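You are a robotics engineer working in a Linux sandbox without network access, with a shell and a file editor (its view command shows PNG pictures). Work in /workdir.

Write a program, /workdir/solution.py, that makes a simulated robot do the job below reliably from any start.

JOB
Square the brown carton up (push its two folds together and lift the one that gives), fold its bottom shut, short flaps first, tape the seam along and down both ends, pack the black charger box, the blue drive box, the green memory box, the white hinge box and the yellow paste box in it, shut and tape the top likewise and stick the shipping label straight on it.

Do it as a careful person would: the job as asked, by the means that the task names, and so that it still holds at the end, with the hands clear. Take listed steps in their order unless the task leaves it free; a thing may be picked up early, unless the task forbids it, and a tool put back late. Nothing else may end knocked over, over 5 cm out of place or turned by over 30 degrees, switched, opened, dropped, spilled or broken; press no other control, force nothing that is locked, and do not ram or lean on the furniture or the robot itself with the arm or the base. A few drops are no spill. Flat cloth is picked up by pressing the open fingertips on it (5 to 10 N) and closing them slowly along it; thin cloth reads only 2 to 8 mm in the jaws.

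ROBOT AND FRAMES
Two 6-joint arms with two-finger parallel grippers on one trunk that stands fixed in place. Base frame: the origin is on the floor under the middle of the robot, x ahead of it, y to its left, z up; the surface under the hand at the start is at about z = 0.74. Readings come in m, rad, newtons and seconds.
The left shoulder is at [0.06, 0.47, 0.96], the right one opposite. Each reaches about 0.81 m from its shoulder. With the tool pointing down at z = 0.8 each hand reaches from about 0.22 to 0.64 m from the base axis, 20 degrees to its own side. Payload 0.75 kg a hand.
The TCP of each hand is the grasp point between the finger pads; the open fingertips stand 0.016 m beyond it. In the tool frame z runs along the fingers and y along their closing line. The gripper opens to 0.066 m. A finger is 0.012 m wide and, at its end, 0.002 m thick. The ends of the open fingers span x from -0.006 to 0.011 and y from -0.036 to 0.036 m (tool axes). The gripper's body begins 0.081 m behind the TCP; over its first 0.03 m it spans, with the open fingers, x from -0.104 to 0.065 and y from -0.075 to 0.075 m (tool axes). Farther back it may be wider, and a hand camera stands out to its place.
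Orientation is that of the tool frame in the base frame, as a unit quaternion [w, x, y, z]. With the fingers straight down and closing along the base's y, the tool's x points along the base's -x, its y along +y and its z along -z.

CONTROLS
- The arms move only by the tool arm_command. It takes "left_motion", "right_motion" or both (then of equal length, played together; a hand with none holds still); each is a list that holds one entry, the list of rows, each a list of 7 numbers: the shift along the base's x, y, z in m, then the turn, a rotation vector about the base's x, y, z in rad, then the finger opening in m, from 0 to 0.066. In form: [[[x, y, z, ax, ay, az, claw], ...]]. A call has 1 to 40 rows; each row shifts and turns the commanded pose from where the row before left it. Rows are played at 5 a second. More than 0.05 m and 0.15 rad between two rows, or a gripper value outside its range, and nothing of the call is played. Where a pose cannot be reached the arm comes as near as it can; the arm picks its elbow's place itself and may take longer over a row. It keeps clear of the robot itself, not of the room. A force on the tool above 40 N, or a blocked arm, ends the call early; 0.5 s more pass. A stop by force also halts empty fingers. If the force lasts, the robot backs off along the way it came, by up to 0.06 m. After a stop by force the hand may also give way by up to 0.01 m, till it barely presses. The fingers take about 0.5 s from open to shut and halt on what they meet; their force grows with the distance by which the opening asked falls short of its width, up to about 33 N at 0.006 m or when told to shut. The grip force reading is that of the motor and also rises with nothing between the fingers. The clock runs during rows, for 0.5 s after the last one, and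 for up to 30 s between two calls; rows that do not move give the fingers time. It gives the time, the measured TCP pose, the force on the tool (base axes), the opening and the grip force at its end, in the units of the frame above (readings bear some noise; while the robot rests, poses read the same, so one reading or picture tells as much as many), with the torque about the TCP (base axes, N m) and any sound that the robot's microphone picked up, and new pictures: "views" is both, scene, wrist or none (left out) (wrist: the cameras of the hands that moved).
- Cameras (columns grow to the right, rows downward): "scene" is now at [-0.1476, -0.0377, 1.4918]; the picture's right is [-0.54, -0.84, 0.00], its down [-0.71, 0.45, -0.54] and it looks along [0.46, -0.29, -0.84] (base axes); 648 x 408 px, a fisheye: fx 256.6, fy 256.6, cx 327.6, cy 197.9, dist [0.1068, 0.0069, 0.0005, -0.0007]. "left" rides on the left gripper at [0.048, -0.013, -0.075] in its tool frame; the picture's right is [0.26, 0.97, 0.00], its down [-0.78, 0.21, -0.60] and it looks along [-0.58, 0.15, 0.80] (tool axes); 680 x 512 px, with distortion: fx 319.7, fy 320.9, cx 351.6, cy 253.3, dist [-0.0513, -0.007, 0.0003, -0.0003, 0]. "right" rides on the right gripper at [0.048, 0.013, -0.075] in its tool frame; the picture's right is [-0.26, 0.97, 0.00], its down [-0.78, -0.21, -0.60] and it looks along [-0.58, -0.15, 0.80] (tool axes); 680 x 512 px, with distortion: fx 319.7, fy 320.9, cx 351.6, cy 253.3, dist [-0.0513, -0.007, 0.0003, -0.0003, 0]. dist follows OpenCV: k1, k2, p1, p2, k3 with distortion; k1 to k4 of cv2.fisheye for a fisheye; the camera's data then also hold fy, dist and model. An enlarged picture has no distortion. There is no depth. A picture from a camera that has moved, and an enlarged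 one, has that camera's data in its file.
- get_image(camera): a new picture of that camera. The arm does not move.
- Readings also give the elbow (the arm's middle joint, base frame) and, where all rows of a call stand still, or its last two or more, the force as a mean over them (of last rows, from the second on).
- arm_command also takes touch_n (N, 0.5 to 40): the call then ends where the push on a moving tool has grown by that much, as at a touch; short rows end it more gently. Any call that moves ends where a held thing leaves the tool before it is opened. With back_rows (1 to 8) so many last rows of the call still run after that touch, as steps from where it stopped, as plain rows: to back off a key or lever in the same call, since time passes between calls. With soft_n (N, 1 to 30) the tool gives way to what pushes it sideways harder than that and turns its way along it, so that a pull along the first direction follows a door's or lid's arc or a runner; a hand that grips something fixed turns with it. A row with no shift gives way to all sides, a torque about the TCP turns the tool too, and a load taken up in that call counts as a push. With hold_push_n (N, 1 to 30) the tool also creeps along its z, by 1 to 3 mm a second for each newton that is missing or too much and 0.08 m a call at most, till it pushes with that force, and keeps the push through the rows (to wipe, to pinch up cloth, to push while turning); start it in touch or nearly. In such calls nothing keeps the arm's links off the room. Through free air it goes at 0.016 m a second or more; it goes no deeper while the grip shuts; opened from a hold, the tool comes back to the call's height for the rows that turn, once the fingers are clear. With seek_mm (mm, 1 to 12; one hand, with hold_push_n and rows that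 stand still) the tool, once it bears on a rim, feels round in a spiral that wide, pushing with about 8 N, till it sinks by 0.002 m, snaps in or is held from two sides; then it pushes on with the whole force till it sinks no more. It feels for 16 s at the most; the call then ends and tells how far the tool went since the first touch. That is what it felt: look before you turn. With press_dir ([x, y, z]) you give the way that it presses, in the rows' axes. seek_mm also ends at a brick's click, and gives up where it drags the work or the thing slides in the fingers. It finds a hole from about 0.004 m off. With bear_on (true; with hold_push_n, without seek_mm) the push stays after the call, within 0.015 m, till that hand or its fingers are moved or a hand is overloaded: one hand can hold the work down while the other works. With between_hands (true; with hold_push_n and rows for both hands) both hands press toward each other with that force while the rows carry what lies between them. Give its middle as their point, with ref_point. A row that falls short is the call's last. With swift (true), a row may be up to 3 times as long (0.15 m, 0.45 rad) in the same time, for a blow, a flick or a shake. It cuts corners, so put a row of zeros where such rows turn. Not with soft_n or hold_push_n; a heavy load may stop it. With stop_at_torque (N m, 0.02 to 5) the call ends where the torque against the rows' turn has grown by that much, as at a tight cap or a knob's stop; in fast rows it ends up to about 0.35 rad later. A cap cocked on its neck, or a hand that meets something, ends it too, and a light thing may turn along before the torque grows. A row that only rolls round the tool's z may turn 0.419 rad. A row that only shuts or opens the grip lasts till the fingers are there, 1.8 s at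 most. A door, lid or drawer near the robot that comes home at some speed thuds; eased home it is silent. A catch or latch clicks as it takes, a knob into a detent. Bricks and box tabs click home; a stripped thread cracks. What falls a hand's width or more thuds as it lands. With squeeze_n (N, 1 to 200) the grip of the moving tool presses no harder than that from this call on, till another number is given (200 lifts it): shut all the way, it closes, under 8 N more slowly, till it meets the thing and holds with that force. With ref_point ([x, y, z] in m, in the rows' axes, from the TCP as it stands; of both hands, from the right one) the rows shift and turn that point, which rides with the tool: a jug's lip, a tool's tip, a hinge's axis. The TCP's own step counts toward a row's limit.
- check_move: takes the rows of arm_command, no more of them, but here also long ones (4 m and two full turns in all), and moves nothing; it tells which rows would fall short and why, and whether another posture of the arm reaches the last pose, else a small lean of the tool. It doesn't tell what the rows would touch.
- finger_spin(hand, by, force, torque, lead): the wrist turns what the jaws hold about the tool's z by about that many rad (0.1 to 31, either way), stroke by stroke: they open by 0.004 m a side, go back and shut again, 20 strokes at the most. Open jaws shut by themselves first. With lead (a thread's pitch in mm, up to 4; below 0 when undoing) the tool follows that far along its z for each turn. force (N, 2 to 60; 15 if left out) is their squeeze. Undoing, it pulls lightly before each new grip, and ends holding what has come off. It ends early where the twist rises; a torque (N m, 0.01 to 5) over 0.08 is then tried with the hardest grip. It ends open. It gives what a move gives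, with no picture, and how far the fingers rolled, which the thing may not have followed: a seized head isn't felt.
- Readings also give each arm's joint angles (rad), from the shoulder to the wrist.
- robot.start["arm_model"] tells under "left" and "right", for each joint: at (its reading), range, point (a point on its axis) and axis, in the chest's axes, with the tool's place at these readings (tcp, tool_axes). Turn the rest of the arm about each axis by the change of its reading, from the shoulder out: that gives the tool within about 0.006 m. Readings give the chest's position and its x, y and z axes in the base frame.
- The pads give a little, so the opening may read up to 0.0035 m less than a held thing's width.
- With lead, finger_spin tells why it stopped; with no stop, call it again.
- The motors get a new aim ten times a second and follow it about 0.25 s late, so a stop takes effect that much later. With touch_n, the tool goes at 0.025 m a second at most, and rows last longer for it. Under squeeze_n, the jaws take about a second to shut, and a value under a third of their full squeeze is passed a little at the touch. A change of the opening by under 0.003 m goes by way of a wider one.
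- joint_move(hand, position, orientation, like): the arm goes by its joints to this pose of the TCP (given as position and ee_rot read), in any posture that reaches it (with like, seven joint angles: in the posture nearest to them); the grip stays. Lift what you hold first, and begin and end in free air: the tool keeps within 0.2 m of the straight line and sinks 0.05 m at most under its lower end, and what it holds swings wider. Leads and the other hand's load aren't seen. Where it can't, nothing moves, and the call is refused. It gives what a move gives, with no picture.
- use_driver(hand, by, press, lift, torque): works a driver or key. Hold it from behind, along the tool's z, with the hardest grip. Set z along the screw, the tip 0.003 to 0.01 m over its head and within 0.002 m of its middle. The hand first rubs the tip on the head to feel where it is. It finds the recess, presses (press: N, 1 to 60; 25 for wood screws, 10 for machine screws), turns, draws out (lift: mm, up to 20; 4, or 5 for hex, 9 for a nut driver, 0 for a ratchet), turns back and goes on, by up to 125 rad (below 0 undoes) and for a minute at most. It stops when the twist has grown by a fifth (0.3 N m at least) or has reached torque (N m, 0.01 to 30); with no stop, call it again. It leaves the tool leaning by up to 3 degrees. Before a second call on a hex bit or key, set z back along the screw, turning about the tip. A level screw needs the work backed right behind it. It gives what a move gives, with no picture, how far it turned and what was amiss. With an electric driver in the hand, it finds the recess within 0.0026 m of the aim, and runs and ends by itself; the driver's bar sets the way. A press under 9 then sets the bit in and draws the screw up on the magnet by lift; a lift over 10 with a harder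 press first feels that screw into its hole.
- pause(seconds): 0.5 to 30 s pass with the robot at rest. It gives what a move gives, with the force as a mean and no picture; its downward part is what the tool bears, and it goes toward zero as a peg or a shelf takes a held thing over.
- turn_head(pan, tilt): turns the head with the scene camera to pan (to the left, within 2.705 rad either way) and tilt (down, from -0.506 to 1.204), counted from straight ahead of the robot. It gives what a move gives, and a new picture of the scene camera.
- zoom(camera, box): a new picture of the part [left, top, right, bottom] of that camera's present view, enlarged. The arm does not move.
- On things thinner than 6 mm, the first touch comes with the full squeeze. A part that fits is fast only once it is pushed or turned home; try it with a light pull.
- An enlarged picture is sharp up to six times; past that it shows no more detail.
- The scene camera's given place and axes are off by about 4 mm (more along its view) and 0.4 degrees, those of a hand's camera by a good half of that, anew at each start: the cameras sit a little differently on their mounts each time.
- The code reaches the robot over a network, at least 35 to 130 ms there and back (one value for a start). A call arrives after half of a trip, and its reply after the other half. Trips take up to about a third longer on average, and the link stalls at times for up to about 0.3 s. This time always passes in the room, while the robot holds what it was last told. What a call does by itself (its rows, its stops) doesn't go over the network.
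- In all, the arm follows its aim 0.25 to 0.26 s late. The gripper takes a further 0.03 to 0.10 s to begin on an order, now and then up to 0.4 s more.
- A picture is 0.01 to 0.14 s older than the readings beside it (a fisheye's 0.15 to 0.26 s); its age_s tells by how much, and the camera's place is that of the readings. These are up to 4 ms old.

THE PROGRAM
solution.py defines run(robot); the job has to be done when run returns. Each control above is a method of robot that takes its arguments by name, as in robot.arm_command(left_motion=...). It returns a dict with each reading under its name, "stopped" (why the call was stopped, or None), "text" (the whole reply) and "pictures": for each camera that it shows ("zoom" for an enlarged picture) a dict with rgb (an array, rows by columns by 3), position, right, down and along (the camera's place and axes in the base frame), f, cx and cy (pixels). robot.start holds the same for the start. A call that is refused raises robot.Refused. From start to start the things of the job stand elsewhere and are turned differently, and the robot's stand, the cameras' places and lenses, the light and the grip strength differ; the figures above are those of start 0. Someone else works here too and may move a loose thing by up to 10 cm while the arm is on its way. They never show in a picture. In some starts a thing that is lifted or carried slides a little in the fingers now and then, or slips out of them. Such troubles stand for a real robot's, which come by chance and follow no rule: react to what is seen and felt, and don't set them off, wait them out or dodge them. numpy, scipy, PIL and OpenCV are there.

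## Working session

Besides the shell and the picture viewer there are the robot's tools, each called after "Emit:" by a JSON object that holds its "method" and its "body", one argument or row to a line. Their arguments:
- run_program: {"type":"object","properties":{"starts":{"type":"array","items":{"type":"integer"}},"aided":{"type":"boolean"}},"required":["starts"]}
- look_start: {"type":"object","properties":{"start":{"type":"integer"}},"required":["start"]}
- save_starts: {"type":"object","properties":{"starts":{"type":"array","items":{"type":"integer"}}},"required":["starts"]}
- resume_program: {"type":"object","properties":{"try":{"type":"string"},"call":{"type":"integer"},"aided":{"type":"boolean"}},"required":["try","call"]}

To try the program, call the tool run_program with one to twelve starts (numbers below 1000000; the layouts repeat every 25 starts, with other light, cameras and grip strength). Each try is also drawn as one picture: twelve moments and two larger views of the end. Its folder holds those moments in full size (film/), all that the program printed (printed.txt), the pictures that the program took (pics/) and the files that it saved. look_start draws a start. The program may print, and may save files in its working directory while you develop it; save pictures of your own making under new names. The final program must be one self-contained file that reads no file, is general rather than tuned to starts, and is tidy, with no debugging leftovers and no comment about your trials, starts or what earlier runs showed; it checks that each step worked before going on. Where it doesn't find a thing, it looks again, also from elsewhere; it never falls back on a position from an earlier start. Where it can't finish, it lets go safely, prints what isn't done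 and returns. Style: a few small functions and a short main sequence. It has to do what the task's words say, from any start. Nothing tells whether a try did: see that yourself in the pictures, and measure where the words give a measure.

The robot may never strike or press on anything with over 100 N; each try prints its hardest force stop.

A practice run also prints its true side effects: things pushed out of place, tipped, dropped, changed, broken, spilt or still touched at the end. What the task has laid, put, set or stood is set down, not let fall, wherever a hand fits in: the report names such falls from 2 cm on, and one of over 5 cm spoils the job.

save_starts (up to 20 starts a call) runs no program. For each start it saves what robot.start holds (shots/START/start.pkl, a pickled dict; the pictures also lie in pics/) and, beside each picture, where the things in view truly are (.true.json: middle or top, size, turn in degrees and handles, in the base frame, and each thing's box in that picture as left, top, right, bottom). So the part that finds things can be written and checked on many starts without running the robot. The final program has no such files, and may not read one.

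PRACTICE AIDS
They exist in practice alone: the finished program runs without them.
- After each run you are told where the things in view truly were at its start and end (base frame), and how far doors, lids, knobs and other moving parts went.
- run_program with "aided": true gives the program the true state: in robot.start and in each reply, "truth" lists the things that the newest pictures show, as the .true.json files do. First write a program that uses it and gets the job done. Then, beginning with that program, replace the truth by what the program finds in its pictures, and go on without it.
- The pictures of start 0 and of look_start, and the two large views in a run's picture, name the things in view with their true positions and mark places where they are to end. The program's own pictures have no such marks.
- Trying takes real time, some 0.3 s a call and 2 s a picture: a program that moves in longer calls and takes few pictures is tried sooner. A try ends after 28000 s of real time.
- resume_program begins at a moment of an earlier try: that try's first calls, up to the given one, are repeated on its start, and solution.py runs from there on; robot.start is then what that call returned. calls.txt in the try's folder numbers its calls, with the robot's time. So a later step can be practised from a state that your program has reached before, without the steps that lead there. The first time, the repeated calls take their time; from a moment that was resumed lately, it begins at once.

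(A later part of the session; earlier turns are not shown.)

View /workdir/tmp/v092_202.png

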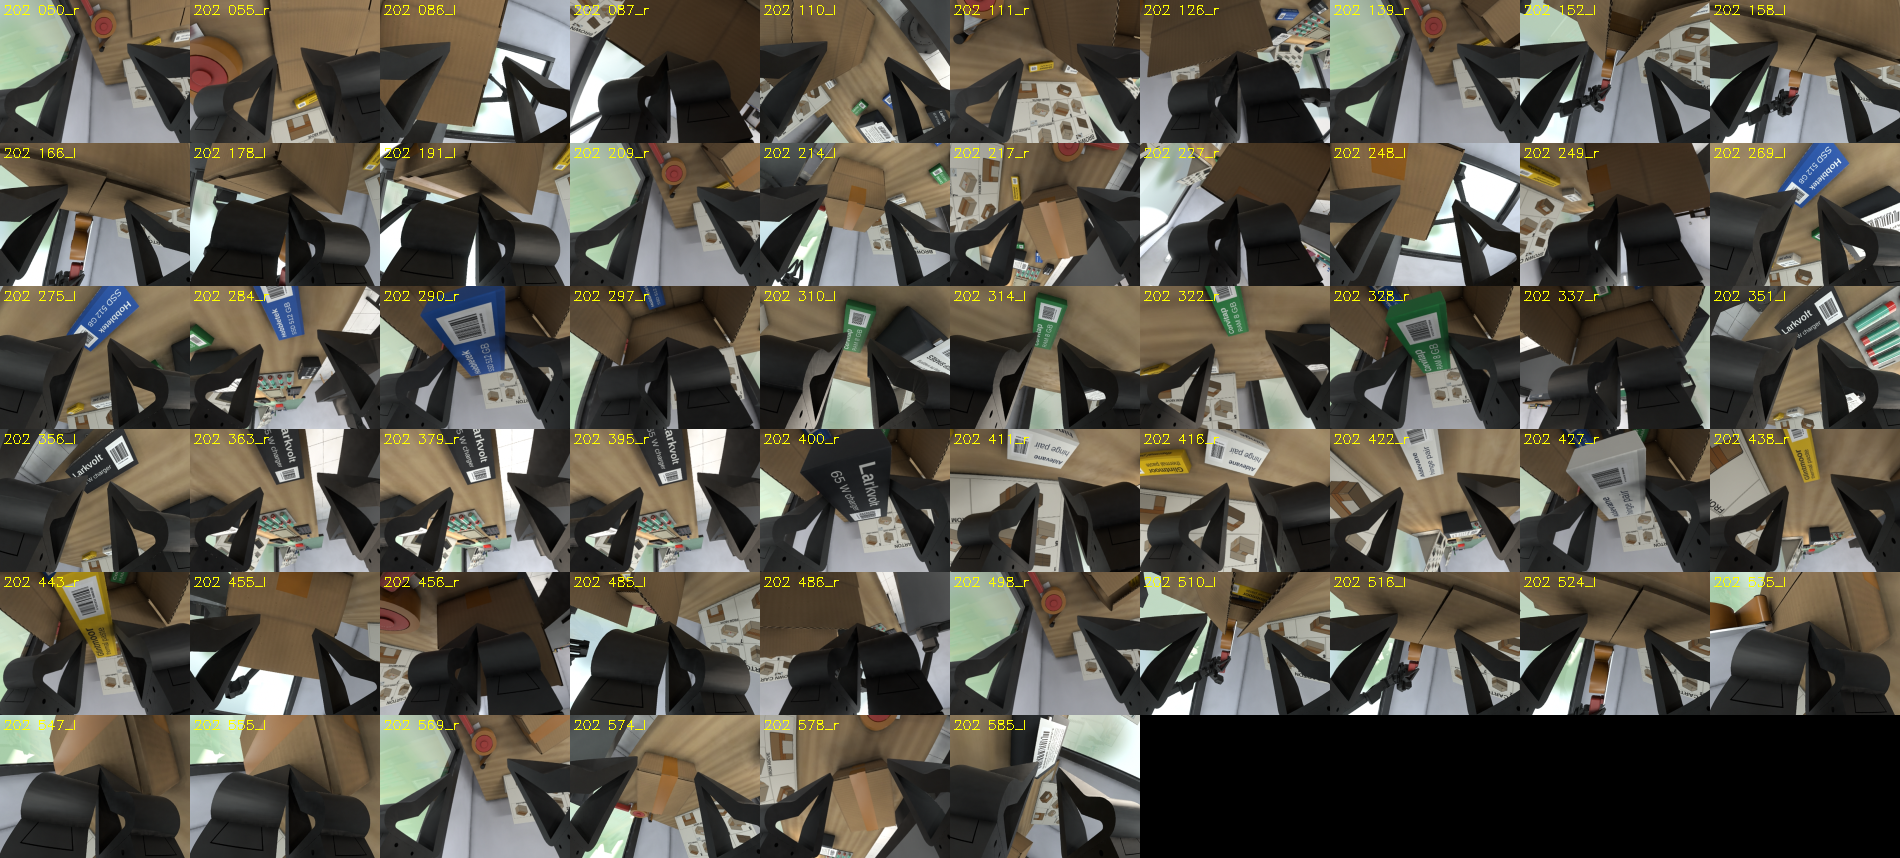

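View /workdir/tmp/v092_o.png

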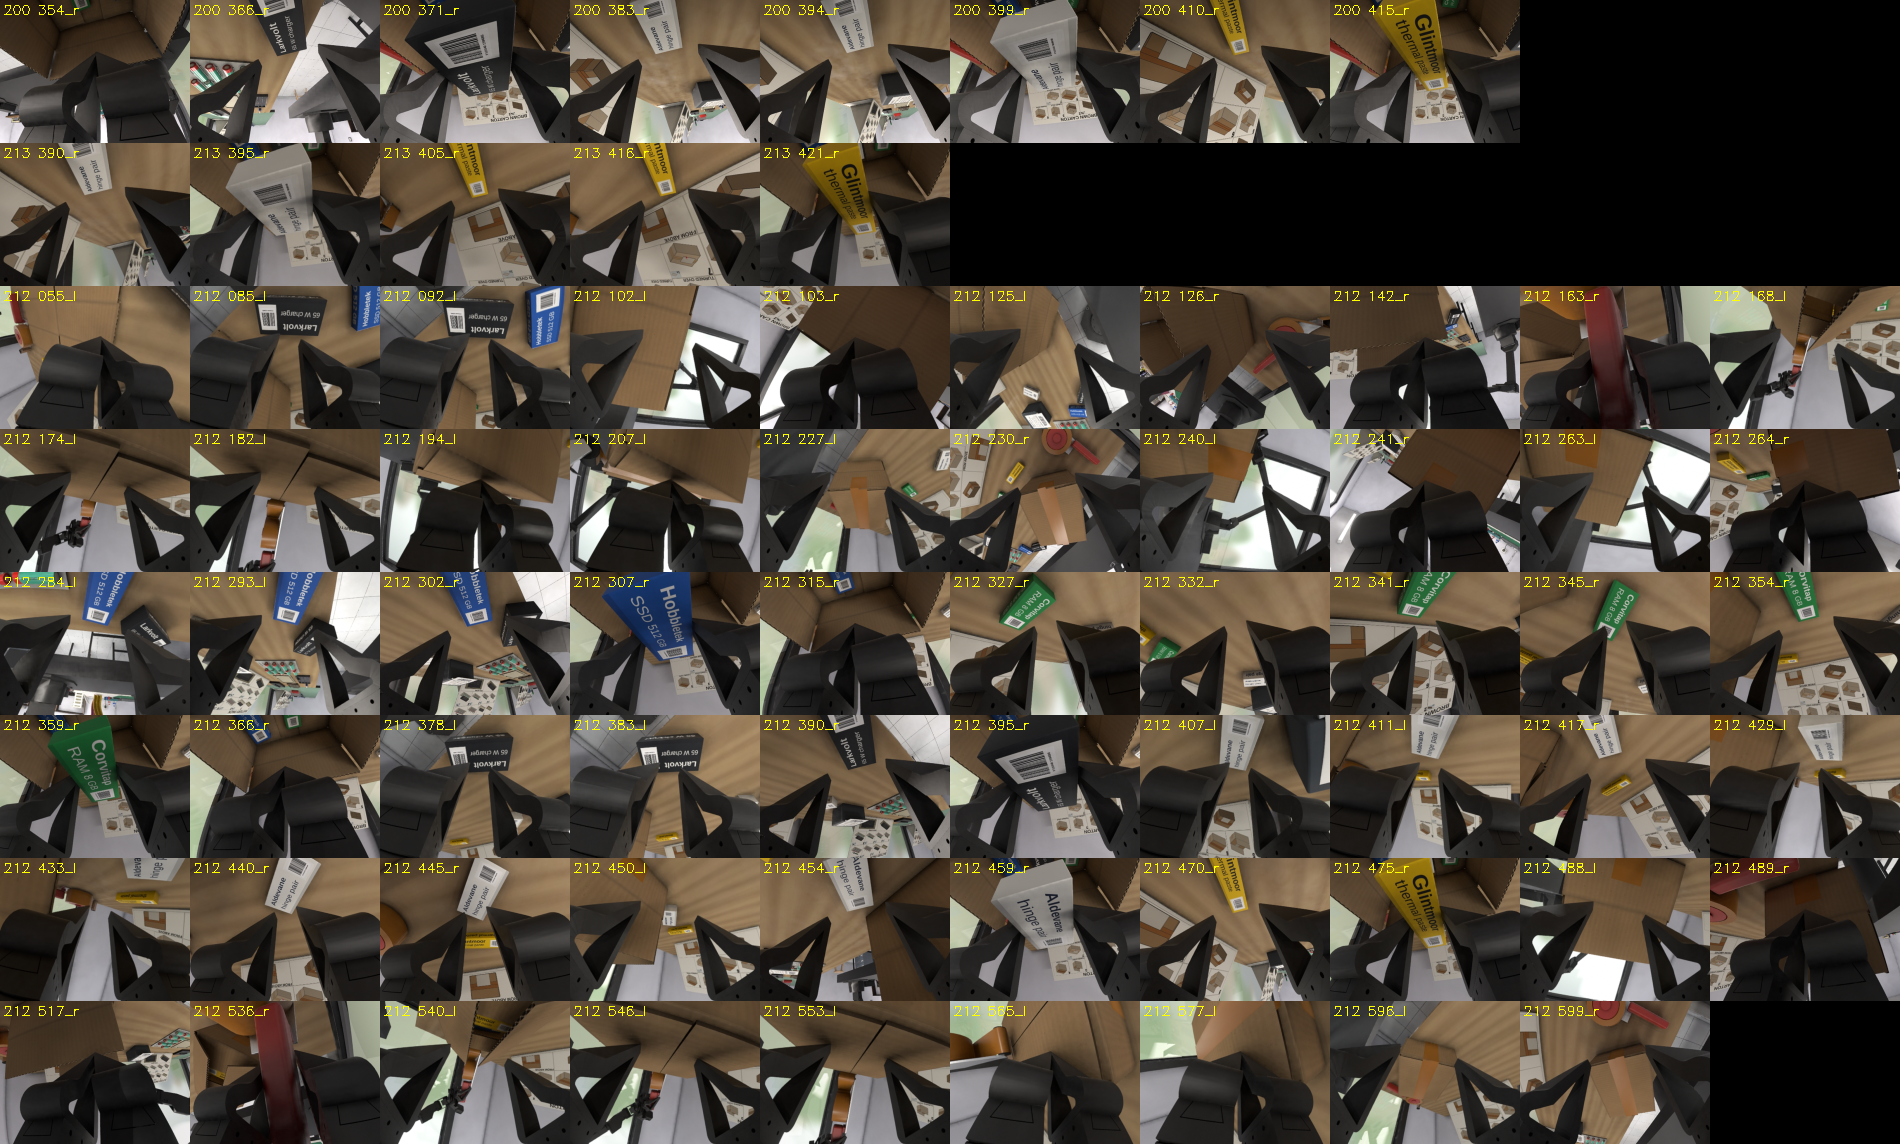

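```bash
cd /workdir && cmp solution.py runs/092_start223/solution.py && echo "same as the version that ran"; grep -n -E "^(import|from) " solution.py; grep -n -i -E "\bopen\(|pickle|imread|imwrite|np\.load|np\.save|truth|note\(|keep\(|debug|trial|TODO|start [0-9]" solution.py; grep -n "print(" solution.py; sed -n '/^def run/,$p' solution.py
```

```text
same as the version that ran
2:import collections
3:import contextlib
4:import dataclasses
5:import functools
6:import itertools
8:import cv2
9:import numpy as np
10:from scipy import ndimage, sparse, spatial
11:from scipy.spatial.transform import Rotation
625:        for trial in range(0 if direct else 30, 400):
626:            shares = np.sort(chance.random(0 if trial == 0 else 1 + trial % 2))
627:            spread = min(1, 0.15 + trial / 100) * np.array([0.5, 0.4, 0.4, 0.6, 0.5, 0.5])
2536:            print(f"Trying again, as {trouble}.")
2573:        print("The carton is packed, taped and labelled.")
2576:        print(f"Stopped, as {trouble}. Not done: {', '.join(what for what, _ in to_do)}.")
def run(robot):
    rig, to_do = Rig(robot), steps()
    try:
        persist(rig, calibrate)
        persist(rig, scan)
        while to_do:
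            persist(rig, lambda rig: to_do[0][1](rig, rig.world["carton"]))
            to_do, rig.spurned = to_do[1:], []
        print("The carton is packed, taped and labelled.")
    except Exception as trouble:
        let_go(rig)
        print(f"Stopped, as {trouble}. Not done: {', '.join(what for what, _ in to_do)}.")
```

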